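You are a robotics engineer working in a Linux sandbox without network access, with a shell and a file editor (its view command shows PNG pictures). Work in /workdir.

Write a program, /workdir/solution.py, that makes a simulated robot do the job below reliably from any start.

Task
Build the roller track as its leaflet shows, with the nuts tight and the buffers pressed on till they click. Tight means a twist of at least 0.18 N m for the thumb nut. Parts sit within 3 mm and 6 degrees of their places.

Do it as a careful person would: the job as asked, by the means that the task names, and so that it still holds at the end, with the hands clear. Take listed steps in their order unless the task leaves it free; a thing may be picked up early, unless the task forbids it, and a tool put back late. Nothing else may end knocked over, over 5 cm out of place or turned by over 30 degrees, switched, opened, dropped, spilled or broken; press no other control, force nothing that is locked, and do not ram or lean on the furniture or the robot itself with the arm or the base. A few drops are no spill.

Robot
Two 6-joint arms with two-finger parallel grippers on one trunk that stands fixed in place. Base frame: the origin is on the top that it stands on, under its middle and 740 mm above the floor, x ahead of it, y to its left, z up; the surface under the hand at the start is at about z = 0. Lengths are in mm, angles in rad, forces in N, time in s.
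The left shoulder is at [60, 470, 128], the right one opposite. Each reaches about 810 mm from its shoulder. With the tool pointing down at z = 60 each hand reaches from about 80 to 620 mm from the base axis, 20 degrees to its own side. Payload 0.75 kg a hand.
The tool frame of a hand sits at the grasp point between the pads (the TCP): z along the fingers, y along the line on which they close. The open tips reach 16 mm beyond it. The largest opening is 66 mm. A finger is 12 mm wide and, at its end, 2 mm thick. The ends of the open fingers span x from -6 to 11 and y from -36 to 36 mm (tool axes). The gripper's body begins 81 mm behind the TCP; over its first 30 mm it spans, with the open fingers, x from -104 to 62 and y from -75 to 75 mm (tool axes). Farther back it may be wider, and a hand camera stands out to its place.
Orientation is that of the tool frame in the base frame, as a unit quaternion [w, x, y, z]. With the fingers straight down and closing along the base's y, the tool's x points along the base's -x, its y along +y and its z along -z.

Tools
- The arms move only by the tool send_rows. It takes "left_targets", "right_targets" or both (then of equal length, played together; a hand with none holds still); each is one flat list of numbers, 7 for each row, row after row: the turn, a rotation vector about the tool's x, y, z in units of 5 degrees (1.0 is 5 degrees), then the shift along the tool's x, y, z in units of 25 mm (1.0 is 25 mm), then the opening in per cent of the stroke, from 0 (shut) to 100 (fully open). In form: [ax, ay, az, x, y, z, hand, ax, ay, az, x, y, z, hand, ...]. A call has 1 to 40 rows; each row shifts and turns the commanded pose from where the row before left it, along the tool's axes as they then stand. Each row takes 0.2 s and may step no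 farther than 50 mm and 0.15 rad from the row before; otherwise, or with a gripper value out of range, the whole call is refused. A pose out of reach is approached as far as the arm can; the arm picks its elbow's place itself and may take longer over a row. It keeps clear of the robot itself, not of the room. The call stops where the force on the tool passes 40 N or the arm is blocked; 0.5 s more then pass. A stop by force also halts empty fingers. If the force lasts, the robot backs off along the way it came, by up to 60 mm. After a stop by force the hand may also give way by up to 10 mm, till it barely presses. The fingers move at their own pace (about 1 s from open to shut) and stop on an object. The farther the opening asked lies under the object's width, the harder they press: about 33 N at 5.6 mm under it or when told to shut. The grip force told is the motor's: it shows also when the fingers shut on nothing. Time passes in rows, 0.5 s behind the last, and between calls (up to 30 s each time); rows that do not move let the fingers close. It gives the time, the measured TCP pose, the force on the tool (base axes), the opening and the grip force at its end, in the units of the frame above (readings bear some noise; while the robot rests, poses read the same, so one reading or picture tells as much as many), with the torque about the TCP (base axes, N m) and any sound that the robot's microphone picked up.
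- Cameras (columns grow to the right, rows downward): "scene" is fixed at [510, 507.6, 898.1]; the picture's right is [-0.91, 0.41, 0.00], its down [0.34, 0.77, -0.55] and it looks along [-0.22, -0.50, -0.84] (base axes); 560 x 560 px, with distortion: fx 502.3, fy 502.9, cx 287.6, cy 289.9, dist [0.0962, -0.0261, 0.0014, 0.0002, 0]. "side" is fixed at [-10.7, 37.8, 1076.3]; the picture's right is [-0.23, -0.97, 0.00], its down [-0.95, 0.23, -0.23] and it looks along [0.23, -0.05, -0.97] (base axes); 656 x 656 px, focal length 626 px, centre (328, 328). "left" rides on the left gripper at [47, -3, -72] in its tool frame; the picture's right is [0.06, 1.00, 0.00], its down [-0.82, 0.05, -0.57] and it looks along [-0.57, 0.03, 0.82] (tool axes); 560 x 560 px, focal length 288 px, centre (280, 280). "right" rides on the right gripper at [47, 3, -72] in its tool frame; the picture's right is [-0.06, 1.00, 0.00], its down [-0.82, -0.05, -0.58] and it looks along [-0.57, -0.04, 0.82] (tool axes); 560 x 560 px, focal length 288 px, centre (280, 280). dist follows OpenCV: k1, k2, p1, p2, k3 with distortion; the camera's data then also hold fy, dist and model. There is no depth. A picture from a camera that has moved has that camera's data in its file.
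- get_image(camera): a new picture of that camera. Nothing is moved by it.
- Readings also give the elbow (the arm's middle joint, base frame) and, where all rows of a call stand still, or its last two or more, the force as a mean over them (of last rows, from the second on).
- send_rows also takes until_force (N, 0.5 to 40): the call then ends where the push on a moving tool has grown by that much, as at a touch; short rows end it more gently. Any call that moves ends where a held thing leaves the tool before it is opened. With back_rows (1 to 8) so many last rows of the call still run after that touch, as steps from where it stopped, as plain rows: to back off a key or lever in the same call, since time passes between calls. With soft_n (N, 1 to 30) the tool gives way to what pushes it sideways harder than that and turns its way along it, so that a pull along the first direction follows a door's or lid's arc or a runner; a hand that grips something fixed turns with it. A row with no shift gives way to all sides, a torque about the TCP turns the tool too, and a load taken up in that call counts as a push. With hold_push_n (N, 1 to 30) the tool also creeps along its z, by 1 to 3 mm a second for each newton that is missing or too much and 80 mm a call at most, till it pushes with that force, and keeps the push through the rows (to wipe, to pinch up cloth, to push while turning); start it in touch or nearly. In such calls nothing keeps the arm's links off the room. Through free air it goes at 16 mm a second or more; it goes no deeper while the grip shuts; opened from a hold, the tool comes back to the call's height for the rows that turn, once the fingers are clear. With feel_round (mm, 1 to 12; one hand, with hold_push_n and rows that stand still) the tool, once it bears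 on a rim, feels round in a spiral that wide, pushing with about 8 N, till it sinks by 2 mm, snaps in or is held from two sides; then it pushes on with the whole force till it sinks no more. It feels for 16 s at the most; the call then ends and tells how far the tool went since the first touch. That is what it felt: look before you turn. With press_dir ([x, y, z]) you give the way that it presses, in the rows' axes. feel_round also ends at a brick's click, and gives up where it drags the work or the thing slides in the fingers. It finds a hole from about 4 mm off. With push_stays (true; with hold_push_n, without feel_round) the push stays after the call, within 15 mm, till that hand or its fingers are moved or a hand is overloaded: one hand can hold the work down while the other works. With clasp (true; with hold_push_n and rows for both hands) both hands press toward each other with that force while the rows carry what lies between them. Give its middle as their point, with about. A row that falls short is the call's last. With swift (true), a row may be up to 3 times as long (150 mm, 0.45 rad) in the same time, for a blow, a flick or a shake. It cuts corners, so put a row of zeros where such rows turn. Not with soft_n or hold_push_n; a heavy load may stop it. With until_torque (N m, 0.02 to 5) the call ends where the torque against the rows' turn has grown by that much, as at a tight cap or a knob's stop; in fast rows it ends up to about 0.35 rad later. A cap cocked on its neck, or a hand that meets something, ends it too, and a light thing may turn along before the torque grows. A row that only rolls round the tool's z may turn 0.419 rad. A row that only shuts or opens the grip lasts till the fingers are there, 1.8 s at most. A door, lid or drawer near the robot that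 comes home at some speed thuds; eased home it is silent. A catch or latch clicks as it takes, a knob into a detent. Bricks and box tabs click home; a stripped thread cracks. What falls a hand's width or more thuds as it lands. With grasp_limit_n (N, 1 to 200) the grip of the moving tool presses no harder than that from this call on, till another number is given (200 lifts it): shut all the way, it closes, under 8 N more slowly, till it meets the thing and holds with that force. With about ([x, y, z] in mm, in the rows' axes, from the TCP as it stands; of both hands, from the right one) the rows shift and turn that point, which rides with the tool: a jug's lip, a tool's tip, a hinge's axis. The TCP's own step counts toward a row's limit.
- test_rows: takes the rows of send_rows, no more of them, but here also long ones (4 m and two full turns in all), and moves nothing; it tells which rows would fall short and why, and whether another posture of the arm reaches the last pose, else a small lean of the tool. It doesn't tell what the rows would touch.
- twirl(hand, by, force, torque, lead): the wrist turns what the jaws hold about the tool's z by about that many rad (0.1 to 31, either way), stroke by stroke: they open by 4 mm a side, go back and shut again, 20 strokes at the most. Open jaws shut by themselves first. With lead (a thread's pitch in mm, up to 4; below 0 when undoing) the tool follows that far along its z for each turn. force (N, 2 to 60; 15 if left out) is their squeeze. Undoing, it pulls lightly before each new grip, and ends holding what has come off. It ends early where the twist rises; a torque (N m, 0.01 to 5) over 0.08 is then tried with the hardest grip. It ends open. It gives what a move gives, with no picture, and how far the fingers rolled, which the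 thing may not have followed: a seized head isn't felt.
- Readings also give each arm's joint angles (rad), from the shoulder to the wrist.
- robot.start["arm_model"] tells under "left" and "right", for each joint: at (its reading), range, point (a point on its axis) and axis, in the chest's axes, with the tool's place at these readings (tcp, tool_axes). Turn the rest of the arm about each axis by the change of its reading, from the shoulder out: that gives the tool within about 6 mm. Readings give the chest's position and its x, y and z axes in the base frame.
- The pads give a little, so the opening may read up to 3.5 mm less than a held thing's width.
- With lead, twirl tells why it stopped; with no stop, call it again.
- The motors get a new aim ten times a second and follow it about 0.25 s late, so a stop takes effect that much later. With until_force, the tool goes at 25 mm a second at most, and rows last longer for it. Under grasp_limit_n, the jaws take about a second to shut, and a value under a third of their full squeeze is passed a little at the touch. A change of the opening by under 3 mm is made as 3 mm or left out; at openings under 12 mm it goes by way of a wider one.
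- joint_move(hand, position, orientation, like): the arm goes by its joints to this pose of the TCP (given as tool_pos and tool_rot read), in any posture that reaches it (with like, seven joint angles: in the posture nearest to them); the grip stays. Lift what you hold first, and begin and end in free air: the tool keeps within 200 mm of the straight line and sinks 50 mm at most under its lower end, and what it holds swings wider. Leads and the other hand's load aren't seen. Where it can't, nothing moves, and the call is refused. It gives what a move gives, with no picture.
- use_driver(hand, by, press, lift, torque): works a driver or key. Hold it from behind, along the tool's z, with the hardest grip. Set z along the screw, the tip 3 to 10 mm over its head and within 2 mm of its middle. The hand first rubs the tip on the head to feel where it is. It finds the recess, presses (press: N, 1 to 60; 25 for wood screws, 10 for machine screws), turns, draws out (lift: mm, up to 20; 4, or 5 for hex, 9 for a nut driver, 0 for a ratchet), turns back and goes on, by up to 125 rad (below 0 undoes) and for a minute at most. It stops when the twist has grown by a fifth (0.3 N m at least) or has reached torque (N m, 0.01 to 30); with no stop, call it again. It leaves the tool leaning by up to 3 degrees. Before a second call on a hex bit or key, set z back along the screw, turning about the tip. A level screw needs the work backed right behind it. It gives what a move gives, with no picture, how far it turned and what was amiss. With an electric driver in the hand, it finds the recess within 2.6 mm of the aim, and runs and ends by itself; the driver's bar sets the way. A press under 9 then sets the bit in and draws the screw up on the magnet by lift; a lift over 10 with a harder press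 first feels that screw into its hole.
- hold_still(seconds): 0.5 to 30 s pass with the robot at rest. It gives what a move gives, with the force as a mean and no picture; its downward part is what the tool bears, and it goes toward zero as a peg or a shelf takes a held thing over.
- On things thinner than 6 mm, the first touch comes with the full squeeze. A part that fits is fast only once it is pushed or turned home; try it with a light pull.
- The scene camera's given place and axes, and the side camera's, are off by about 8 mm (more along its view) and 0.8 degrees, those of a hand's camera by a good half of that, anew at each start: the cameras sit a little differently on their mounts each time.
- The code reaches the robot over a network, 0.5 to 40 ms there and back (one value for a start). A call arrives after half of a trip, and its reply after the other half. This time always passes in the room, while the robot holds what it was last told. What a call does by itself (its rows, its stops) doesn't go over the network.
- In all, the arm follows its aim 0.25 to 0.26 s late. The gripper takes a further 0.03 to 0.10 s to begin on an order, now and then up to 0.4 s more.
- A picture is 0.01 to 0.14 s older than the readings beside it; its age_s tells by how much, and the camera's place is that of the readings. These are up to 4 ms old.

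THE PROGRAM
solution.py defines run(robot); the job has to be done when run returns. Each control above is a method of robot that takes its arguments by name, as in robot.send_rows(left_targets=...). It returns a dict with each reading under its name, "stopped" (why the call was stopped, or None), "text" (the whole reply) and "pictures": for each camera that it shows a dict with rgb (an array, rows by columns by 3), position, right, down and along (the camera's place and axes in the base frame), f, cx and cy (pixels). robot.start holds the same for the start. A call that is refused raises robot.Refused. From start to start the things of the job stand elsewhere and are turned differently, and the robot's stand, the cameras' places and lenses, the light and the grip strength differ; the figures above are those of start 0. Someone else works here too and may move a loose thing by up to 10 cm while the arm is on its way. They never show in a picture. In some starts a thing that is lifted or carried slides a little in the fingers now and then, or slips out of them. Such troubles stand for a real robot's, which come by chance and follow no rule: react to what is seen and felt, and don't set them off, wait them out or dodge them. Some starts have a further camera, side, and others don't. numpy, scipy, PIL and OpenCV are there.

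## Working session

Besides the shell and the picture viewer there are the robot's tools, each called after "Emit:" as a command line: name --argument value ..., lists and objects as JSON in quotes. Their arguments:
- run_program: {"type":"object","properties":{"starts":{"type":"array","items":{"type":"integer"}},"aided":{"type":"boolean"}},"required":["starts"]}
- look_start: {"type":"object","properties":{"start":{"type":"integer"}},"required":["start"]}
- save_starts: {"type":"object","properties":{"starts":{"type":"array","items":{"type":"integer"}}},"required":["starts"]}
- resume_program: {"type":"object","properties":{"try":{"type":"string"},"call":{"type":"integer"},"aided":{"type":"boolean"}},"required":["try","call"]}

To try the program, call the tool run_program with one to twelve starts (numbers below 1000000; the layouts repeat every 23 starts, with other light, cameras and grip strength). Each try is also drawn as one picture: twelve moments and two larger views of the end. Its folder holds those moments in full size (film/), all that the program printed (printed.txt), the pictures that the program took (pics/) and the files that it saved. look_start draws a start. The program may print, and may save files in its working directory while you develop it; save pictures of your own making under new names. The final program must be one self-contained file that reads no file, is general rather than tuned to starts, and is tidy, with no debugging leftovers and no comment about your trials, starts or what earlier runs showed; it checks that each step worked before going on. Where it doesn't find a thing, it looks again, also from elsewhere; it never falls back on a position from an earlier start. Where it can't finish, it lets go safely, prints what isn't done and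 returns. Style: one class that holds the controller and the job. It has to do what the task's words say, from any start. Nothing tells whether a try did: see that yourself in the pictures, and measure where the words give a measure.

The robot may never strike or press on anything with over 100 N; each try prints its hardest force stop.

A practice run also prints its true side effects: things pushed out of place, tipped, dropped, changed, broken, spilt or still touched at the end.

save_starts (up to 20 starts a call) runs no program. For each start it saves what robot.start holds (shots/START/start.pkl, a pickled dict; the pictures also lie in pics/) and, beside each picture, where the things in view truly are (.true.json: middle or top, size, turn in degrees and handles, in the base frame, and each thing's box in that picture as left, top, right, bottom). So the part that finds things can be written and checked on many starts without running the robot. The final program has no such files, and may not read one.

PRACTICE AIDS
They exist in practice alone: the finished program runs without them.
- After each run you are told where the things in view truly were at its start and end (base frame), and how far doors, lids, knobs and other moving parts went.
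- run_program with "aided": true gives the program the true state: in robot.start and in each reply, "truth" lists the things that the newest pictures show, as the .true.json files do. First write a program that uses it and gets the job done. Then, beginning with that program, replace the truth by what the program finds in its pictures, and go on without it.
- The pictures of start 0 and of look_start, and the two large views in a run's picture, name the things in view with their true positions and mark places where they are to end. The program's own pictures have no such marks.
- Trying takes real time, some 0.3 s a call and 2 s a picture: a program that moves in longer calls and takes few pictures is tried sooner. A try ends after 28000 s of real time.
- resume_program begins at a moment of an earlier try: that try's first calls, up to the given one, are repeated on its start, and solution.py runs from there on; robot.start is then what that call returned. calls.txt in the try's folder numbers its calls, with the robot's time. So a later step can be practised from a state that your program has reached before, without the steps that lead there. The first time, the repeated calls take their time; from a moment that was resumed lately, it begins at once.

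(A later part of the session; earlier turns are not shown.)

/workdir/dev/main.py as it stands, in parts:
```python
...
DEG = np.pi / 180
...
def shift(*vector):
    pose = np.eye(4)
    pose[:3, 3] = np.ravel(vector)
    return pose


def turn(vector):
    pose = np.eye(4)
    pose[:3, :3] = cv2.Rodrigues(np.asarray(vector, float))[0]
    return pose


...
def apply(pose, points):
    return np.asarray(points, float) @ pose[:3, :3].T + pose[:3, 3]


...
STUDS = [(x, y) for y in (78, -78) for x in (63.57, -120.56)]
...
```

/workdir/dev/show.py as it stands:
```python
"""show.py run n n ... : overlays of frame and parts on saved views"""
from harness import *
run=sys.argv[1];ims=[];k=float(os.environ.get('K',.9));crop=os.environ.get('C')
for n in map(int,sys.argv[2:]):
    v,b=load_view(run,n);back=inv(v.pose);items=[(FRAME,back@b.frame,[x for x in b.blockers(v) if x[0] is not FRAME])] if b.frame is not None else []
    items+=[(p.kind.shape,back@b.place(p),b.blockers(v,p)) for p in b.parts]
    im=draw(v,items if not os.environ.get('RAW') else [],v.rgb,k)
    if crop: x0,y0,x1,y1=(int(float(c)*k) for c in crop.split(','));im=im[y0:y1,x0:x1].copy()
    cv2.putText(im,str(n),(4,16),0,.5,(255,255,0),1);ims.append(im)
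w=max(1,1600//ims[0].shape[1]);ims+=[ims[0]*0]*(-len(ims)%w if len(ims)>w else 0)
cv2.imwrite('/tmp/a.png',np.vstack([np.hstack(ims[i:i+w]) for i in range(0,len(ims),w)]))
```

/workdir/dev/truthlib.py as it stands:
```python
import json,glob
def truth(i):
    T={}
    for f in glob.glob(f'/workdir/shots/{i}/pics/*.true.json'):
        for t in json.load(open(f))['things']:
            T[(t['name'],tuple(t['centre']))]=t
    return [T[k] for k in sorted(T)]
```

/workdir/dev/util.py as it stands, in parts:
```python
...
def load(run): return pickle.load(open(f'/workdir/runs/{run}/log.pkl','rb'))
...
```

```bash
cd /workdir/runs; cp ../dev/main.py /tmp/main023.py; L(){ awk -v a="$2" -v b="$3" '{ if (match($0,/\[[0-9]+\]/)) n=substr($0,RSTART+1,RLENGTH-2)+0; if ($0 ~ /checkpoint/) n=$3; if (n>=a && n<=b) print }' 023_start$1/log.txt | cut -c1-${4:-200}; }; declare -f L > /workdir/dev/L.sh; grep -n "plan stop" 023_start49/log.txt; n=$(grep -m1 "checkpoint.*stop plate" 023_start49/log.txt | cut -d' ' -f3); L 49 $n $((n+95))
```

```text
205:  plan stop plate at [ 479. -332.   45.] right cost 0.5 tilt 0 direct
225:  plan stop plate at [ 300. -212.   70.] right cost 0.7 tilt 0 direct
248:  plan stop plate at [ 303. -212.   55.] right cost 0.6 tilt 0 direct
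279:  plan stop plate at [ 292. -212.   62.] right cost 0.7 tilt 15 direct
    [388] frame 0.82/290 d [-0.1  0.1 -0.1 -0.   0.  -0.1]
== checkpoint 388 t=562.0 real=750 cpu=112 stop plate
  plan stop plate at [ 479. -332.   45.] right cost 0.5 tilt 0 direct
    [391] part 0.91/41 True d [-0.2 -0.2 -0.2 -0.   0.  -0. ]
    [392] settle 1x miss [-0.8 -0.2 -0.5] rot [-0.2  0.2 -0.2] F [1.5, -0.1, 1.2]
    [393] part 0.84/37 True d [-0.  -0.1  0.5 -0.  -0.  -0.2]
    [394] settle 1x miss [ 0.3  0.1 -0.1] rot [ 0.2  0.3 -0.1] F [1.7, -0.3, 1.3]
    [399] grip 0.97/30 d [-0.1  0.1  0.1  0.   0.4  0. ] w 5.5 in frame [152.2   1.6 116.8]
    [399] frame 0.88/136 d [ 0.3  0.5 -0.5  0.2 -0.1  0. ]
    [400] settle 1x miss [ 0.5 -0.7  1.4] rot [0.2 0.1 0.2] F [0.3, 0.7, -0.5]
    [401] grip 0.97/30 d [-0.  -0.   0.2 -0.   0.2  0. ] w 5.5 in frame [154.2  -0.6  95.5]
    [401] frame 0.87/103 d [ 0.2 -0.4 -0.1 -0.1 -0.   0.1]
    [403] settle 2x miss [0.3 0.3 0.6] rot [-0.2  0.   0. ] F [0.0, 0.0, -0.5]
    [405] grip 0.96/30 d [-0.   0.1  0.1  0.   0.1  0. ] w 5.5 in frame [153.2  -1.2  84.8]
    [405] frame 0.84/76 d [-0.1 -0.   0.2 -0.  -0.  -0. ]
    [413] lower False F [-18.6, -5.8, 24.9] h 6.1
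  [415] send_rows {'hold_push_n': 6, 'feel_round': 2, 'press_dir': [0.025447896794849996, 0.05506636181309668, 0.9981583543433317]}   ['the right tool went since the first touch: [-0.1, -0.5, -0.3]']
    [416] grip 0.94/28 d [ 1.3  0.2 -9.   0.1 -9.3  0.1] w 5.5 in frame [154.    0.5  69.7]
    [416] frame 0.77/50 d [ 0.   0.3  0.3 -0.1  0.1  0. ]
  !! mishap [418] RuntimeError: the stop plate or the frame has shifted ['mount:1681', 'advance:1663', 'leave:1604', 'push_home:1530', 'sense_held:1470']
    [418] SITS stop plate False [ 0.1  0.8 14.1]
== checkpoint 418 t=616.1 real=831 cpu=115 stop plate
  plan stop plate at [ 300. -212.   70.] right cost 0.7 tilt 0 direct
    [421] part 0.90/40 True d [-0.   0.1 -0.   0.  -0.  -0. ]
    [423] settle 2x miss [ 0.5 -0.5  0.2] rot [-0.   0.1  0.1] F [-0.6, 0.4, 2.1]
    [424] part 0.90/38 True d [-0.   0.1 -0.1  0.  -0.  -0. ]
    [426] settle 2x miss [ 0.2 -0.4  1.5] rot [ 0.1  0.2 -0.2] F [0.2, -1.3, 0.3]
    [430] grip 0.94/30 d [ 0.1  0.1 -0.6  0.  -0.8 -0. ] w 5.5 in frame [152.2   2.2 116.7]
    [430] frame 0.88/134 d [ 0.1  0.3 -0.2  0.1  0.   0. ]
    [431] settle 1x miss [-0.4 -0.4  0.1] rot [-0.   0.2 -0. ] F [0.4, 0.3, 0.0]
    [432] grip 0.94/30 d [ 0.1  0.  -0.3  0.  -0.6  0. ] w 5.5 in frame [154.4   0.5  97.1]
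    [432] frame 0.85/96 d [-0.1  0.1 -0.2 -0.1 -0.1  0.1]
    [440] settle 8x miss [-1.8 -2.  -1.5] rot [ 0.7  0.9 -0. ] F [2.4, 3.1, -1.4]
    [442] grip 0.92/30 d [ 0.1 -0.1 -0.5 -0.  -0.3  0.3] w 5.5 in frame [155.3   0.6  84.8]
    [442] frame 0.84/75 d [-0.1 -0.4  0.3  0.  -0.   0. ]
    [444] grip 0.91/30 d [-0.   0.  -0.2  0.   0.   0.3] w 5.5 in frame [155.5   1.   81.1]
    [444] frame 0.83/70 d [ 0.2 -0.  -0.  -0.  -0.  -0.1]
    [450] lower True F [12.1, -0.6, 8.8] h 0.2
    [450] home True F [12.1, -0.6, 8.8] h 0.2
    [454] frame 0.83/211 d [ 0.2 -0.1 -0.3  0.   0.   0. ]
    [454] part 0.93/43 True d [-0.   0.5 -0.4  0.  -0.   0.2]
    [454] SITS stop plate False [ 2.6  0.3 -0.4]
  !! mishap [454] RuntimeError: the stop plate isn't home ['mount:1681', 'advance:1663', 'leave:1617']
    [454] SITS stop plate False [ 2.6  0.3 -0.4]
== checkpoint 454 t=649.7 real=880 cpu=118 stop plate
  plan stop plate at [ 303. -212.   55.] right cost 0.6 tilt 0 direct
    [457] part 0.90/43 True d [ 0.1  0.1 -0.2 -0.   0.   0. ]
    [458] settle 1x miss [ 0.9  0.2 -0.1] rot [0.5 0.  0.3] F [0.2, 0.6, 2.2]
    [459] part 0.93/36 True d [-0.  -0.   0.2  0.  -0.   0.1]
    [460] settle 1x miss [-0.4  0.1 -0.7] rot [-0.3  0.   0. ] F [0.1, 1.2, 2.1]
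    [465] grip 0.96/31 d [ 0.  -0.   0.4 -0.   0.   0. ] w 5.5 in frame [154.7   0.1 100.3]
    [465] frame 0.89/139 d [-0.5 -0.3  0.4 -0.1  0.1  0. ]
    [466] settle 1x miss [ 0.4  0.  -0.2] rot [ 0.2 -0.1  0.1] F [2.3, 2.0, -1.7]
    [467] grip 0.95/31 d [ 0.  -0.   0.2 -0.   0.  -0. ] w 5.5 in frame [154.6  -0.6  97.1]
    [467] frame 0.89/133 d [-0.2  0.3  0.1  0.  -0.  -0. ]
    [473] settle 6x miss [0.2 0.3 0.2] rot [ 0.  -0.4  0.1] F [1.3, -0.4, -3.2]
    [475] grip 0.95/31 d [ 0.  -0.1 -0.2 -0.  -0.1 -0. ] w 5.5 in frame [152.7  -0.6  88. ]
    [475] frame 0.86/111 d [ 0.2 -0.2  0.   0.  -0.   0.1]
    [477] grip 0.94/31 d [-0.  -0.2 -0.1 -0.1  0.3 -0.1] w 5.5 in frame [151.8  -0.3  87.9]
    [477] frame 0.87/111 d [-0.   0.1  0.  -0.   0.   0. ]
    [479] grip 0.94/31 d [ 0.1  0.3  0.5  0.1 -0.1 -0. ] w 5.5 in frame [158.2   1.6  90.6]
    [479] frame 0.86/117 d [ 0.1  0.2 -0.2  0.  -0.  -0.1]
    [480] settle 1x miss [ 0.8 -0.5  2.8] rot [ 0.6  0.8 -0.2] F [0.5, 0.0, -4.3]
    [481] grip 0.95/31 d [-0.   0.  -0.2 -0.   0.4 -0. ] w 5.5 in frame [153.9  -0.1  94.4]
    [481] frame 0.89/121 d [-0.1 -0.2 -0.  -0.1  0.  -0. ]
```

```bash
cd /workdir/runs; . ../dev/L.sh; L 49 482 560 | grep -v "frame 0\.\|settle" | head -40; n=$(grep -m1 "checkpoint.*stop plate" 023_start57/log.txt | cut -d' ' -f3); echo; L 57 $n $((n+85)) | grep -v "frame 0\.\|settle" | head -60
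```

```text
    [489] grip 0.94/31 d [ 0.1 -0.1  0.  -0.  -0.7  0.2] w 5.5 in frame [154.3  -0.7  85.1]
    [491] grip 0.94/31 d [ 0.2  0.1  0.   0.  -1.2 -0. ] w 5.5 in frame [154.6   0.2  82.5]
    [497] lower False F [-4.9, -3.3, 28.2] h 4.8
  [499] send_rows {'hold_push_n': 6, 'feel_round': 2, 'press_dir': [-0.04886183570745149, -0.05769741537042562, 0.9971376681636648]}   ['the right tool went since the first touch: [0.2, -0.2, -0.4]']
    [500] grip 0.91/31 d [  3.6  -0.1  -1.9  -0.1 -20.3  -0.2] w 5.5 in frame [154.1  -8.7  61.7]
  !! mishap [502] RuntimeError: the stop plate or the frame has shifted ['mount:1681', 'advance:1663', 'leave:1604', 'push_home:1530', 'sense_held:1470']
== checkpoint 502 t=711.8 real=976 cpu=122 stop plate
  plan stop plate at [ 292. -212.   62.] right cost 0.7 tilt 15 direct
    [505] part 0.92/38 True d [ 0.2 -0.7  0.1  0.   0.   0.1]
    [507] part 0.93/40 True d [ 0.4 -0.4  0.2 -0.1  0.   0.1]
    [514] grip 0.88/30 d [ 0.1  0.1  0.1  0.  -0.7  0.1] w 5.5 in frame [155.    1.1 116.1]
    [516] grip 0.87/29 d [ 0.1 -0.  -0.  -0.  -0.4  0. ] w 5.5 in frame [155.2  -0.7  95.3]
    [520] grip 0.91/31 d [ 0.6  0.   2.8 -0.2 -5.1  0.1] w 5.5 in frame [154.6   2.6  81.3]
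    [522] grip 0.85/31 d [ 0.3 -0.  -0.3 -0.1 -0.9  0.1] w 5.5 in frame [154.6   1.8  82.4]
    [529] lower True F [-1.0, -2.4, 23.9] h 1.7
    [529] home True F [-1.0, -2.4, 23.9] h 1.7
    [533] part 0.78/82 True d [ 0.1 -0.1  0.  -0.3 -0.   0.2]
    [533] SITS stop plate True [-0.3 -0.   0. ]
== checkpoint 533 t=746.9 real=1026 cpu=125 rail
  plan rail at [424. -75.   9.] right cost 2.7 tilt 0 direct
    [536] part 0.95/89 True d [ 0.3  0.9  1.9  0.6  1.9 -0.1]
    [538] part 0.93/86 True d [-0.4 -0.9 -2.  -0.5 -1.8  0.3]
    [545] grip 0.93/56 d [-0.  -0.5 -0.4 -0.1 -0.   0.1] w 21.8 in frame [-28.2  52.2  96. ]
    [548] grip 0.92/56 d [-0.2 -0.   0.1 -0.   0.   0. ] w 21.8 in frame [-27.9  78.1  93.5]
    [558] grip 0.94/56 d [ 0.1  0.1 -0.1 -0.   0.7  0.3] w 21.4 in frame [-28.3  76.8  76.7]

== checkpoint 406 t=612.2 real=841 cpu=127 stop plate
  plan stop plate at [ 429. -340.   45.] right cost 7.4 tilt 30 via [300.   0. 190.]
    [409] part 0.86/79 True d [ 0.1  7.7  5.1  0.1  0.3 -0.4]
  !! mishap [409] RuntimeError: the stop plate lies differently than planned for ['mount:1681', 'advance:1659', 'pick:1428', 'grasp:1407']
== checkpoint 409 t=619.1 real=847 cpu=128 stop plate
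  plan stop plate at [ 429. -333.   50.] right cost 7.4 tilt 30 via [300.   0. 190.]
    [411] part 0.87/78 True d [-0.2 -0.6 -0.   0.  -0.1  0.2]
    [414] part 0.85/74 True d [ 0.2  0.7 -0.4  0.   0.3  0.1]
    [420] grip 0.91/60 d [-1.3  0.   5.4 -0.  -1.1 -0.2] w 5.4 in frame [  50.5 -146.   183.9]
    [422] part 0.94/29 True d [-0.1  0.1 -0.1 -0.   0.  -0.1]
    [425] part 0.95/56 True d [-0.2  0.  -0.6 -0.   0.3 -0. ]
== checkpoint 431 t=654.2 real=888 cpu=132 stop plate
  plan stop plate at [302.   4. 180.] left cost 0.7 tilt 15 direct
    [434] grip 0.92/45 d [-0.1  0.  -0.1  0.   0.6 -0.2] w 5.4 in frame [151.2  -4.2 109. ]
    [436] grip 0.91/45 d [-0.4  0.2  3.  -0.4 -2.6  0.4] w 5.4 in frame [155.9  -1.3  91. ]
    [446] grip 0.90/44 d [-0.  -0.1  0.1  0.  -0.1 -0. ] w 5.4 in frame [155.1   0.9  80.3]
    [451] lower True F [2.7, -0.3, 2.9] h -1.3
    [451] home True F [2.7, -0.3, 2.9] h -1.3
    [455] part 0.80/32 True d [ 0.   0.2 -0.   0.   0.   0.2]
    [455] SITS stop plate True [ 0.3 -0.1 -0. ]
== checkpoint 455 t=678.7 real=920 cpu=134 rail
  plan rail at [416. -63.   9.] right cost 1.2 tilt 0 direct
    [459] part 0.97/63 True d [-1.1  1.8 -0.2  0.1 -0.   0.1]
    [461] part 0.96/62 True d [ 0.1 -0.3 -0.1  0.   0.  -0. ]
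    [469] grip 0.93/55 d [-0.1 -0.   2.9 -0.  -0.2  0.1] w 21.2 in frame [ -26.7 -100.8   98.4]
    [472] grip 0.96/55 d [-0.1  0.   0.   0.   0.  -0. ] w 21.2 in frame [-29.  -77.6  90.8]
    [479] grip 0.95/55 d [-0.  0.  0.  0.  0.  0.] w 21.2 in frame [-27.8 -78.3  82.6]
    [481] grip 0.96/55 d [ 0.   0.  -0.1 -0.  -0.1 -0. ] w 21.2 in frame [-28.5 -77.9  78.5]
    [484] lower False F [-8.3, -7.5, 22.4] h 14.3
  [486] send_rows {'hold_push_n': 6, 'feel_round': 2, 'press_dir': [0.0316801508926578, 0.051509766155003606, 0.9981698813478971]} STOPPED stopped in row 1 (right hand): it sank and bears again, or is
    [487] grip 0.89/48 d [ 0.  -0.1 -0.2 -0.   1.  -0.2] w 21.2 in frame [-27.4 -75.4  58.7]
    [487] lower True F [-0.9, 0.2, 2.4] h -0.1
    [487] home True F [-0.9, 0.2, 2.4] h -0.1
    [490] part 0.94/53 True d [ 1.8 -0.6  0.  -0.   0.  -0.1]
    [490] SITS rail True [ 0.3 -0.7  0. ]
== checkpoint 490 t=733.2 real=997 cpu=138 rail
  plan rail at [458. -47.   9.] right cost 1.7 tilt 10 direct
```

```bash
cd /workdir/dev; cat > track.py <<'E'
"""track.py RUN name : when the true place of a thing changed"""
import pickle,sys,os
run,name=sys.argv[1:3];last=None
for n in sorted(int(f[:-4]) for f in os.listdir(f'/workdir/runs/{run}/v')):
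    t=pickle.load(open(f'/workdir/runs/{run}/v/{n}.pkl','rb'))['truth'] or []
    c=sorted((*[round(x) for x in e['centre']],round(e.get('yaw',e.get('turn',0)))) for e in t if name in e['name'])
    if c and c!=last and n>=int((sys.argv+[0])[3]) and n<=int((sys.argv+[9999,9999])[4]): print(n,*c,end='; ')
    last=c or last
print()
E
python track.py 023_start57 plate 450 9999; python track.py 023_start49 plate 530 9999
```

```text
455 (148, 109, 64, 1); 756 (149, 109, 64, 1); 
533 (303, -214, 64, 0); 590 (302, -214, 64, 0); 
```

```bash
cd /workdir/dev; export OMP_NUM_THREADS=1; python track.py 023_start57 plate 400 456; K=0.95 python show.py 023_start57 409 446 455; cp /tmp/a.png /tmp/a1.png; K=0.95 python show.py 023_start49 500 522 533; python -c "
import cv2,numpy as np
cv2.imwrite('/tmp/a.png',np.vstack([cv2.imread('/tmp/a1.png'),cv2.imread('/tmp/a.png')]))"
```

```text
420 (306, 5, 184, 90); 425 (306, 4, 183, 90); 434 (163, 105, 111, 1); 436 (158, 110, 97, 1); 446 (156, 109, 87, 1); 455 (148, 109, 64, 1); 
```

View /tmp/a.png

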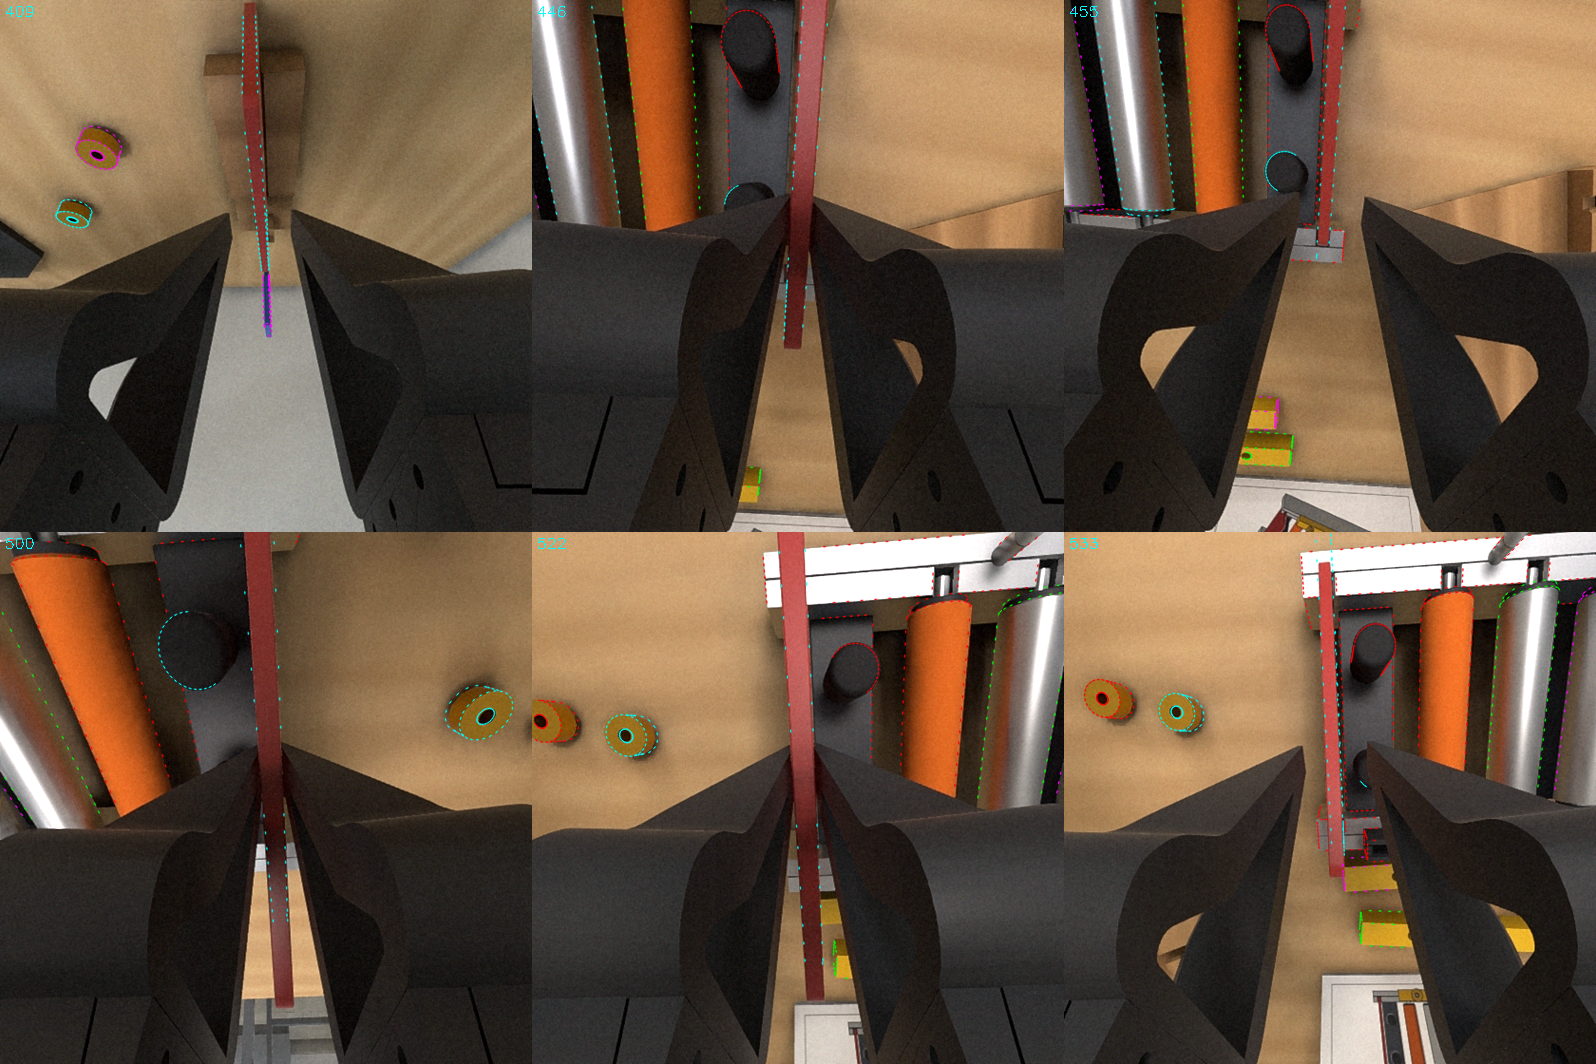

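```bash
cd /workdir/runs; . ../dev/L.sh; grep -n "mishap" 023_start57/log.txt | sed -n '2,6p' | cut -c1-220; n=$(grep -m1 "slid off" 023_start57/log.txt | sed 's/.*mishap \[\([0-9]*\)\].*/\1/'); L 57 $((n-32)) $((n+32)) 170| grep -v "frame 0\.\|settle" | head -50
```

```text
263:  !! mishap [508] RuntimeError: the right arm was stopped: stopped in row 6 (right hand): the held thing left the tool; the commanded pose is now the measured one ['mount:1681', 'advance:1662', 'set_in:1479', 'travel
414:  !! mishap [730] RuntimeError: the fingers slid off the nut ['mount:1681', 'advance:1663', 'leave:1604', 'push_home:1525', 'screw_on:1574']
522:  !! mishap [904] RuntimeError: there is no room to turn the nut ['mount:1681', 'advance:1663', 'leave:1604', 'push_home:1525', 'screw_on:1560']
530:  !! mishap [915] RuntimeError: there is no room to turn the nut ['mount:1681', 'advance:1654', 'leave:1604', 'push_home:1525', 'screw_on:1560']
532:  !! mishap [915] RuntimeError: the thumb nut can't be reached ['mount:1681', 'advance:1651', 'best_stance:1294']
    [698] part 0.82/58 True d [ 0.7  0.8 -0.3  0.   0.  -0. ]
  [701] send_rows {'until_torque': 0.11} STOPPED stopped in row 11 (right hand): the torque grew by the amount asked; the commanded pose is now the measured one []
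    [701] roll 5.58 True twist -0.15 lag 0.000 w 24.5 nut z [78.0]
    [704] part 0.82/58 True d [ 0.9  1.   0.4 -0.  -0.1  0. ]
    [707] roll 0.04 False twist 0.14 lag 0.022 w 25.9 nut z [77.9]
    [708] roll 0.04 False twist 0.19 lag 0.036 w 25.9 nut z [77.9]
    [709] roll 0.01 False twist 0.22 lag 0.035 w 25.9 nut z [77.9]
    [710] roll 0.01 False twist 0.19 lag 0.034 w 25.9 nut z [77.9]
    [711] roll 0.01 False twist 0.19 lag 0.034 w 25.9 nut z [77.9]
    [712] roll 0.01 False twist 0.20 lag 0.030 w 25.9 nut z [77.9]
    [713] roll 0.01 False twist 0.14 lag 0.025 w 25.9 nut z [77.9]
    [714] roll 0.04 False twist 0.16 lag 0.039 w 25.9 nut z [77.9]
    [715] roll 0.01 False twist 0.14 lag 0.028 w 25.9 nut z [77.9]
    [716] roll 0.04 False twist 0.12 lag 0.039 w 25.9 nut z [77.9]
    [717] roll 0.04 False twist -0.03 lag 0.014 w 25.6 nut z [77.9]
    [718] roll 0.04 False twist 0.03 lag 0.019 w 25.2 nut z [77.9]
    [719] roll 0.04 False twist 0.06 lag 0.020 w 25.2 nut z [77.9]
    [720] roll 0.04 False twist 0.02 lag 0.020 w 24.8 nut z [77.9]
    [721] roll 0.04 False twist 0.04 lag 0.021 w 24.5 nut z [77.9]
    [722] roll 0.04 False twist 0.05 lag 0.021 w 24.5 nut z [77.9]
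    [723] roll 0.04 False twist 0.11 lag 0.022 w 24.1 nut z [77.9]
    [724] roll 0.04 False twist 0.13 lag 0.024 w 24.1 nut z [77.9]
    [725] roll 0.04 False twist 0.23 lag 0.033 w 24.1 nut z [77.9]
    [726] roll 0.01 False twist 0.20 lag 0.032 w 24.1 nut z [77.9]
  [728] send_rows {'until_torque': 0.11} STOPPED stopped in row 8 (right hand): the torque grew by the amount asked; the commanded pose is now the measured one []
    [728] roll 5.06 True twist -0.05 lag 0.000 w 22.3 nut z [77.9]
  !! mishap [730] RuntimeError: the fingers slid off the nut ['mount:1681', 'advance:1663', 'leave:1604', 'push_home:1525', 'screw_on:1574']
    [730] SITS thumb nut True [ 0. -0. -0.]
    [733] part 0.79/58 True d [ 1.   0.3  1.   0.1 -0.1 -0. ]
    [736] part 0.86/57 True d [-0.2  0.1  0.6  0.  -0.1 -0. ]
    [740] lower True F [0.1, -0.4, 1.3] h 1.4
    [740] roll room [-2.8  2.8]
  [744] send_rows {'until_torque': 0.11} STOPPED stopped in row 4 (right hand): the torque grew by the amount asked; the commanded pose is now the measured one []
    [744] roll 2.89 True twist 0.00 lag 0.000 w 25.6 nut z [75.4]
    [747] part 0.83/58 True d [ 0.6  0.7  0.1  0.   0.1 -0. ]
    [751] roll 0.04 False twist 0.32 lag 0.040 w 25.2 nut z [77.5]
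    [752] roll 0.01 False twist 0.35 lag 0.036 w 25.2 nut z [77.5]
    [752] home True F [1.3, 7.5, 0.1] h 1.0
== checkpoint 756 t=1099.8 real=1463 cpu=160 thumb nut
  plan thumb nut at [ 247. -423.    9.] right cost 4.6 tilt 0 direct
    [759] part 0.84/58 True d [ 0.6 -0.4  0.3 -0.  -0.1 -0. ]
    [761] part 0.77/58 True d [-0.2  0.5  0.4 -0.  -0.  -0. ]
```

```bash
cd /workdir/runs; . ../dev/L.sh; L 57 868 916 170| grep -v "frame 0\." | head -40
```

```text
    [868] settle 4x miss [0.4 0.1 0.8] rot [-0.2 -0.1  0.1] F [-4.5, -2.3, -0.4]
    [873] grip 0.77/40 d [-1.8 -0.  -0.1  0.  -0.8  0. ] w 24.1 in frame [  48.5 -178.8   50.6]
    [874] settle 1x miss [ 0.4 -0.8  0.6] rot [0.6 0.5 0.2] F [-0.5, 0.2, 0.4]
    [875] lower True F [-2.3, -2.0, 2.7] h 0.3
    [875] home True F [-2.3, -2.0, 2.7] h 0.3
    [879] part 0.92/49 True d [-0.2  0.1  0.7 -0.   0.   0. ]
== checkpoint 879 t=1285.3 real=1709 cpu=173 thumb nut
  plan thumb nut at [328.   1.  10.] left cost 1.5 tilt 0 direct
    [883] part 0.84/57 True d [-0.6  0.1 -0.5  0.  -0.  -0. ]
    [885] settle 2x miss [ 0.1 -0.7  1.3] rot [-0.2  0.1  0.1] F [-0.4, 0.0, -0.2]
    [886] part 0.88/57 True d [ 0.6  0.2  0.   0.  -0.  -0. ]
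    [888] settle 2x miss [-0.1 -0.4  1.3] rot [-0.1  0.6 -0.2] F [0.9, -0.5, 1.7]
    [893] grip 0.89/41 d [ 0.6  0.  -0.1 -0.  -0.6 -0. ] w 25.9 in frame [58.4 76.2 99.9]
    [894] settle 1x miss [ 0.5 -0.5 -1.3] rot [-0.1  0.3 -0.1] F [0.2, -5.0, 0.6]
    [895] grip 0.86/41 d [-0.   0.  -0.  -0.  -0.3 -0. ] w 25.9 in frame [64.1 78.5 94.9]
    [897] settle 2x miss [-0.1  0.3 -1. ] rot [-0.2 -0.2 -0.1] F [0.2, -4.8, 0.1]
    [899] grip 0.83/39 d [ 0.5 -0.2  0.5 -0.  -1.7  0. ] w 24.5 in frame [63.6 77.3 84.4]
    [901] lower True F [1.1, -4.9, 5.9] h 7.6
    [901] roll room [-2.4 -2.3]
  !! mishap [904] RuntimeError: there is no room to turn the nut ['mount:1681', 'advance:1663', 'leave:1604', 'push_home:1525', 'screw_on:1560']
    [904] SITS thumb nut True [-0.1 -0.5  7.6]
    [908] part 0.85/58 True d [-0.5 -0.2  0.7  0.1 -0.1  0. ]
    [909] settle 1x miss [0.1 0.9 1.7] rot [-0.3 -0.1 -0.1] F [1.2, 1.8, 1.0]
    [910] part 0.81/58 True d [ 0.3 -0.   0.  -0.  -0.1  0. ]
    [912] settle 2x miss [-0.2 -0.6 -0.1] rot [-0.1  0.4  0.2] F [-0.1, 0.5, 1.7]
    [913] lower True F [0.0, 1.9, 5.3] h 5.9
    [913] roll room [0.6 0.7]
  !! mishap [915] RuntimeError: there is no room to turn the nut ['mount:1681', 'advance:1654', 'leave:1604', 'push_home:1525', 'screw_on:1560']
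    [915] SITS thumb nut True [-0.4 -0.1  5.9]
  !! mishap [915] RuntimeError: the thumb nut can't be reached ['mount:1681', 'advance:1651', 'best_stance:1294']
    [915] SITS thumb nut True [-0.4 -0.1  5.9]
  !! mishap [915] RuntimeError: the thumb nut can't be reached ['mount:1681', 'advance:1651', 'best_stance:1294']
    [915] SITS thumb nut True [-0.4 -0.1  5.9]
  !! mishap [915] RuntimeError: the thumb nut can't be reached ['mount:1681', 'advance:1651', 'best_stance:1294']
    [915] SITS thumb nut True [-0.4 -0.1  5.9]
  !! mishap [915] RuntimeError: the thumb nut can't be reached ['mount:1681', 'advance:1651', 'best_stance:1294']
    [915] SITS thumb nut True [-0.4 -0.1  5.9]
  !! mishap [915] RuntimeError: the thumb nut can't be reached ['mount:1681', 'advance:1651', 'best_stance:1294']
    [915] SITS thumb nut True [-0.4 -0.1  5.9]
  !! mishap [915] RuntimeError: the thumb nut can't be reached ['mount:1681', 'advance:1651', 'best_stance:1294']
```

```bash
cd /workdir/dev; export OMP_NUM_THREADS=1; cat > t43.py <<'E'
from harness import *
from truthlib import truth
out=[]
for i in range(23):
    t=[e for e in truth(i) if e['name']=='track frame'][0];F=shift(*t['centre'][:2],0)@turn(Z*t.get('yaw',t.get('turn'))*DEG)
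    S=apply(F,[(*s,0) for s in STUDS]);k=norm(S,axis=1).argmin();out.append((round(norm(S[k])),i,S[k,:2].round().tolist(),apply(F,[127.7,79.1,0])[:2].round().tolist()))
print(sorted(out)[:6])
run='023_start57';c=[]
for n in sorted(int(f[:-4]) for f in os.listdir(f'../runs/{run}/v')):
    d=pickle.load(open(f'../runs/{run}/v/{n}.pkl','rb'));P=apply(inv(d['pose']),[[0,0,60],[0,0,180]]);px=P[:,:2]/P[:,2:]*288+280
    if (P[:,2]>30).all() and (px>0).all() and (px[:,0]<560).all() and (px[:,1]<400).all(): c.append((n,d['pose'][:3,3].round().tolist()))
print(c)
E
python t43.py; python - <<'E'
import cv2,numpy as np
a=cv2.imread('/workdir/shots/11/pics/000_scene.png');b=cv2.imread('/workdir/runs/023_start57/film.png');print(b.shape)
import glob;print(sorted(glob.glob('/workdir/runs/023_start57/film/*'))[-6:])
E
```

```text
[(84, 11, [82.0, 19.0], [81.0, 83.0]), (94, 15, [91.0, -23.0], [285.0, -244.0]), (98, 1, [97.0, 11.0], [283.0, -216.0]), (104, 9, [91.0, 49.0], [314.0, -142.0]), (110, 5, [110.0, -6.0], [83.0, 52.0]), (143, 18, [120.0, 77.0], [246.0, -188.0])]
[]
(1000, 1280, 3)
['/workdir/runs/023_start57/film/06_455s.png', '/workdir/runs/023_start57/film/07_706s.png', '/workdir/runs/023_start57/film/08_827s.png', '/workdir/runs/023_start57/film/09_971s.png', '/workdir/runs/023_start57/film/10_1204s.png', '/workdir/runs/023_start57/film/11_1344s.png']
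```

```bash
cd /workdir; python - <<'E'
import cv2,numpy as np
b=cv2.imread('runs/023_start57/film.png')[-520:]
cv2.imwrite('/tmp/a.png',b)
E
ls runs/023_start57/film
```

```text
00_0s.png
01_35s.png
02_89s.png
03_137s.png
04_193s.png
05_306s.png
06_455s.png
07_706s.png
08_827s.png
09_971s.png
10_1204s.png
11_1344s.png
```

View /tmp/a.png

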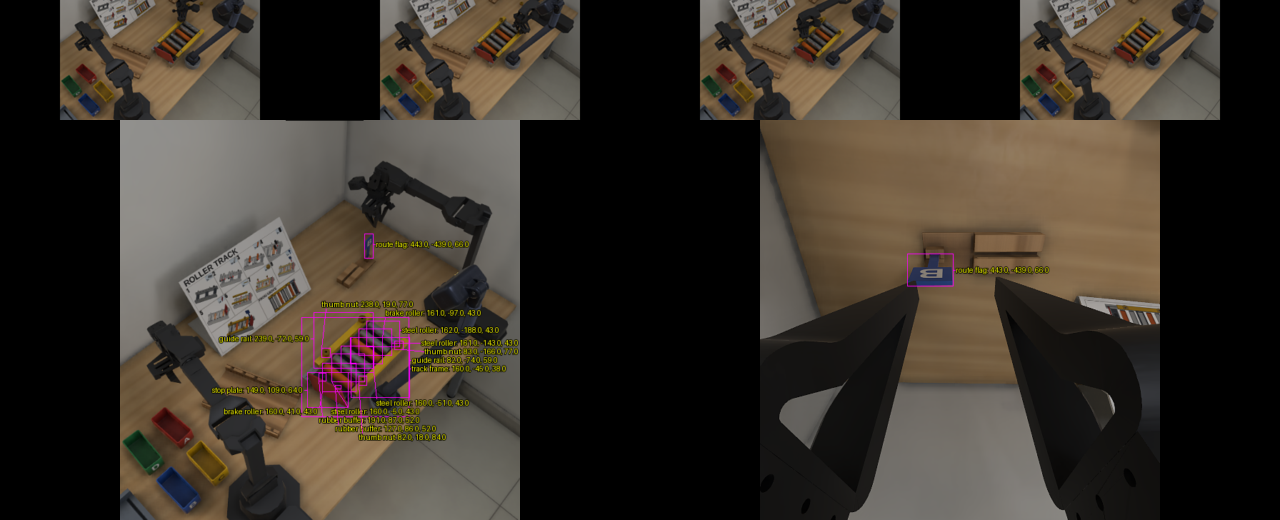

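```bash
cd /workdir/dev; export OMP_NUM_THREADS=1; cat > t44.py <<'E'
from harness import *
import json
ims=[]
for i in (11,1):
    s=pickle.load(open(f'../shots/{i}/start.pkl','rb'));p=s['pictures']['scene'];R=np.array([p['right'],p['down'],p['along']]);t=-R@np.array(p['position'])
    K=np.array([[p['f'],0,p['cx']-.5],[0,p.get('fy',p['f']),p['cy']-.5],[0,0,1]]);k=3
    im=np.clip(cv2.resize(p['rgb'][:,:,::-1],None,fx=k,fy=k,interpolation=cv2.INTER_CUBIC)*1.8,0,255).astype(np.uint8)
    pr=lambda P:(cv2.projectPoints(np.array(P,float),cv2.Rodrigues(R)[0],t,K,np.array(p.get('dist',[0]*5),float))[0][:,0]+.5)*k
    for z,r,c in ((0,45,(0,0,255)),(20,45,(0,0,255))):
        for q in pr([(r*np.cos(a),r*np.sin(a),z) for a in np.arange(0,6.28,.2)]): cv2.circle(im,tuple(q.astype(int)),1,c,-1)
    for z in (100,150,200,250,300):
        cv2.polylines(im,[pr([(x,y,z) for x,y in ((-10,-10),(10,-10),(10,10),(-10,10))]).astype(np.int32)],True,(0,255,0),1)
    print(p['position']);ims.append(im[450:1300,900:1680])
cv2.imwrite('/tmp/a.png',np.hstack(ims))
E
python t44.py
```

```text
[-110.8  729.5 1189.5]
[-241.2  959.2  935.7]
```

View /tmp/a.png

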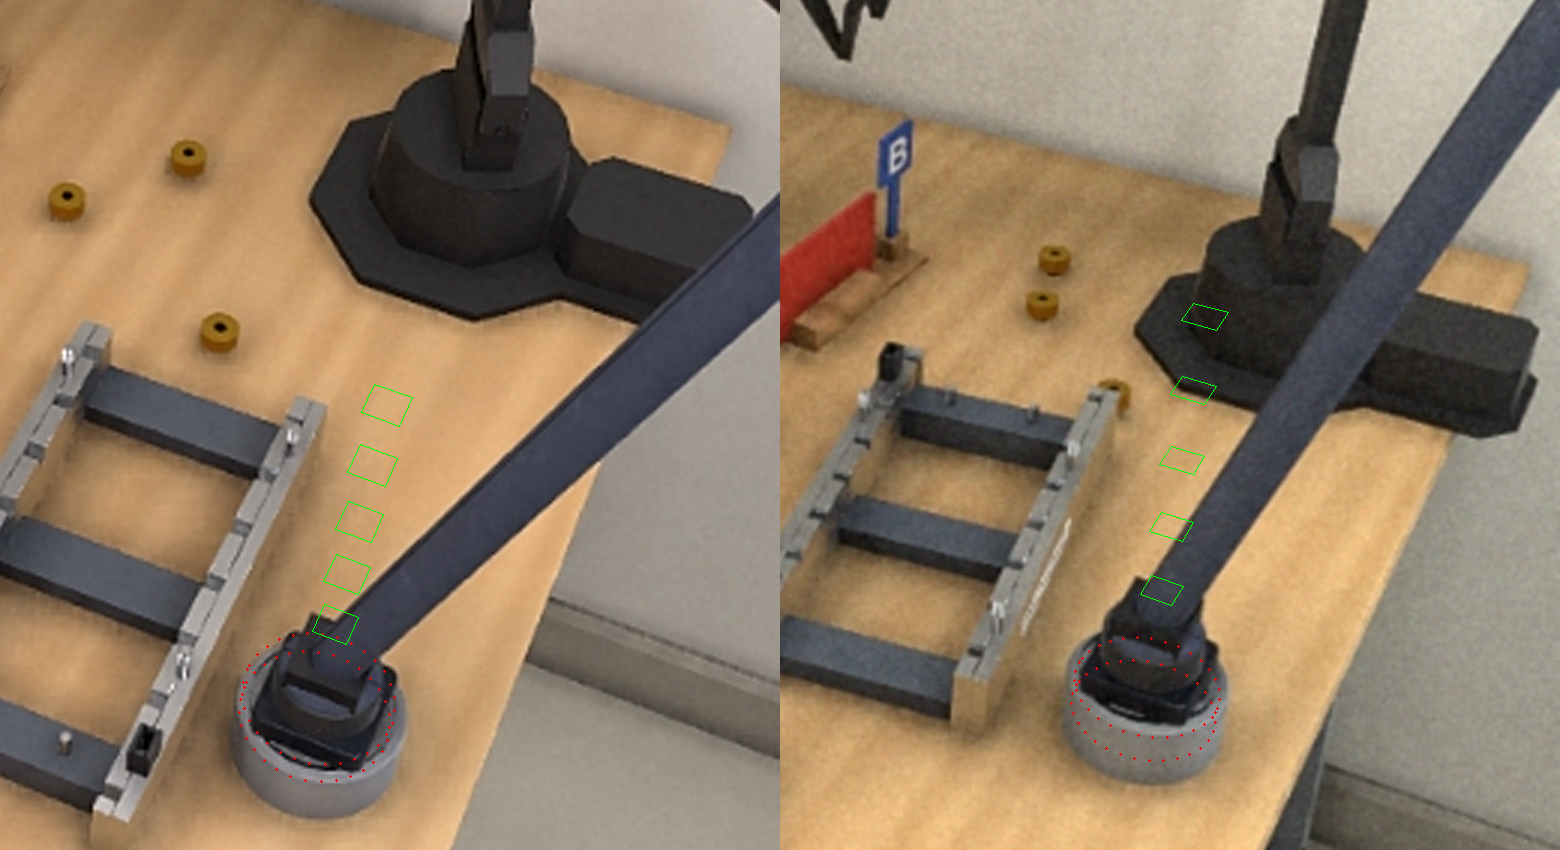

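```bash
cd /workdir/dev; export OMP_NUM_THREADS=1; cat > t44.py <<'E'
from harness import *
from scipy.optimize import least_squares
def cam(i):
    s=pickle.load(open(f'../shots/{i}/start.pkl','rb'));p=s['pictures']['scene'];R=np.array([p['right'],p['down'],p['along']]);t=-R@np.array(p['position'])
    K=np.array([[p['f'],0,p['cx']-.5],[0,p.get('fy',p['f']),p['cy']-.5],[0,0,1]])
    return p,lambda P:cv2.projectPoints(np.array(P,float),cv2.Rodrigues(R)[0],t,K,np.array(p.get('dist',[0]*5),float))[0][:,0]
obs={11:[((335+900)/3,(645+450)/3),((780+900)/3,(245+450)/3)],1:[((385+900)/3,(600+450)/3),((755+900)/3,450/3)],15:[(405,320),(560,97)]}
C={i:cam(i) for i in obs}
def res(x):
    out=[]
    for i,(a,b) in obs.items():
        q=C[i][1]([[x[0],0,100],[x[1],0,400]]);n=np.array([b[1]-a[1],a[0]-b[0]]);n/=norm(n);out+=list((q-a)@n)
    return out
r=least_squares(res,[0,-100]);print(r.x,r.fun,[C[i][0]['position'] for i in C])
ims=[]
for i in (0,2,3,4,6,15):
    p,pr=cam(i);k=2;im=np.clip(cv2.resize(p['rgb'][:,:,::-1],None,fx=k,fy=k,interpolation=cv2.INTER_CUBIC)*1.8,0,255).astype(np.uint8)
    for z in (100,150,200,250,300,400,500):
        x=r.x[0]+(r.x[1]-r.x[0])*(z-100)/300
        for q in pr([(x+15*np.cos(a),15*np.sin(a),z) for a in np.arange(0,6.28,.4)]): cv2.circle(im,tuple(((q+.5)*k).astype(int)),1,(0,255,0),-1)
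    for z,rad in ((0,48),(45,48),(70,36),(95,30)):
        for q in pr([(rad*np.cos(a),rad*np.sin(a),z) for a in np.arange(0,6.28,.2)]): cv2.circle(im,tuple(((q+.5)*k).astype(int)),1,(0,0,255),-1)
    c=((pr([[0,0,0]])[0]+.5)*k).astype(int);im=cv2.copyMakeBorder(im,500,500,500,500,0);ims.append(im[c[1]+130:c[1]+580,c[0]+330:c[0]+780])
cv2.imwrite('/tmp/a.png',np.vstack([np.hstack(ims[:3]),np.hstack(ims[3:])]))
E
python t44.py
```

```text
Traceback (most recent call last):
  File "/workdir/dev/t44.py", line 14, in <module>
    r=least_squares(res,[0,-100]);print(r.x,r.fun,[C[i][0]['position'] for i in C])
  File "/workdir/dev/t44.py", line 12, in res
    q=C[i][1]([[x[0],0,100],[x[1],0,400]]);n=np.array([b[1]-a[1],a[0]-b[0]]);n/=norm(n);out+=list((q-a)@n)
                                                                             ^^^^^^^^^^
numpy._core._exceptions._UFuncOutputCastingError: Cannot cast ufunc 'divide' output from dtype('float64') to dtype('int64') with casting rule 'same_kind'
```

View /tmp/a.png

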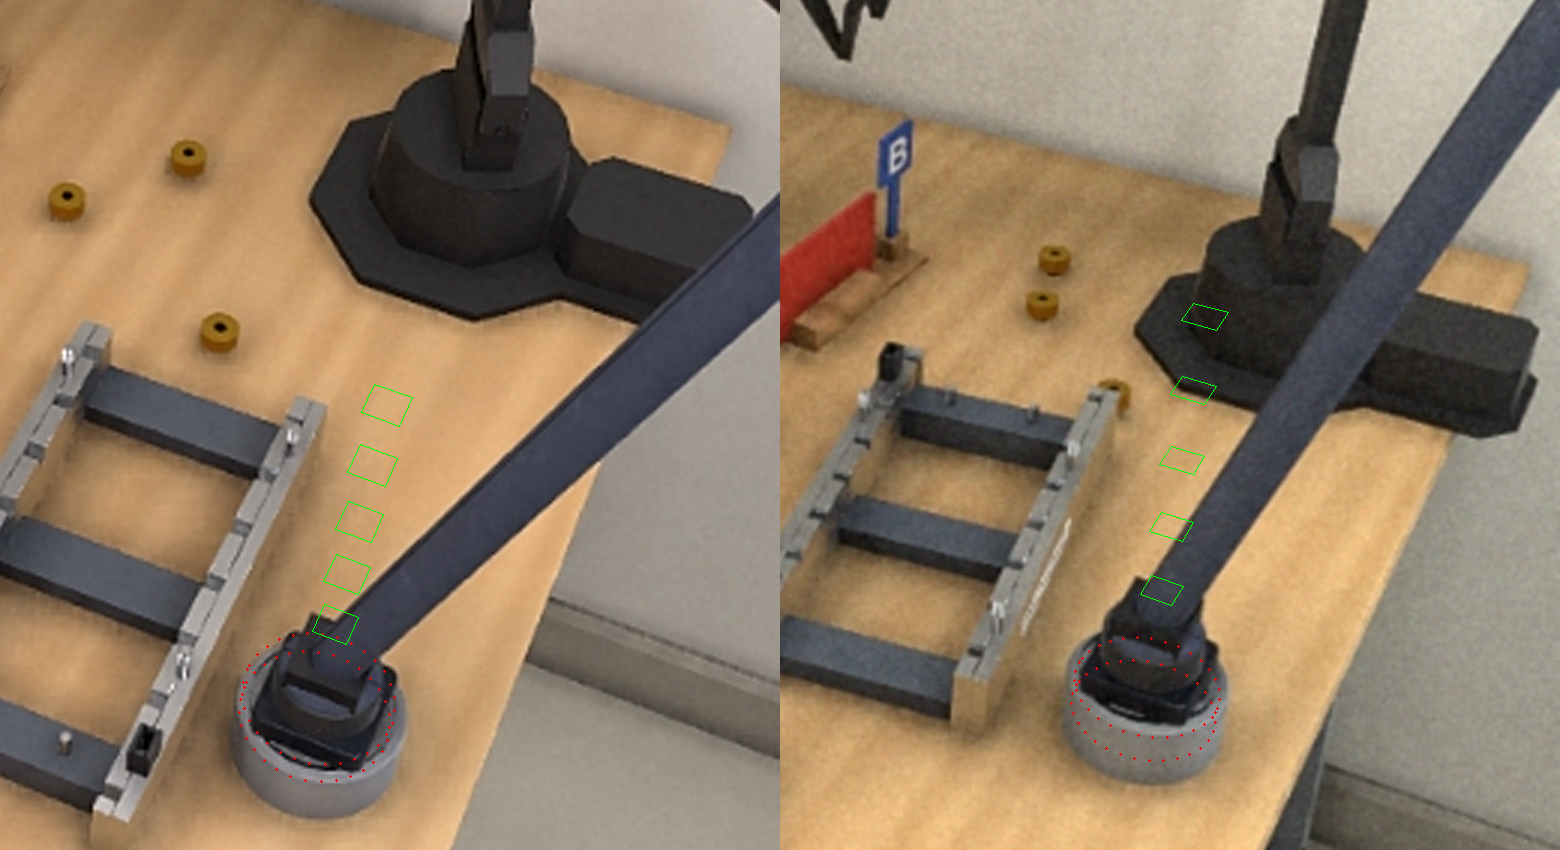

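```bash
cd /workdir/dev; export OMP_NUM_THREADS=1; sed -i 's/n\/=norm(n)/n=n\/norm(n)/' t44.py; python t44.py
```

```text
[ -12.57 -109.38] [ -1.04   3.18  -3.57 -10.25   5.74   8.78] [array([-110.8,  729.5, 1189.5]), array([-241.2,  959.2,  935.7]), array([ 283.6,  735.9, 1108.7])]
```

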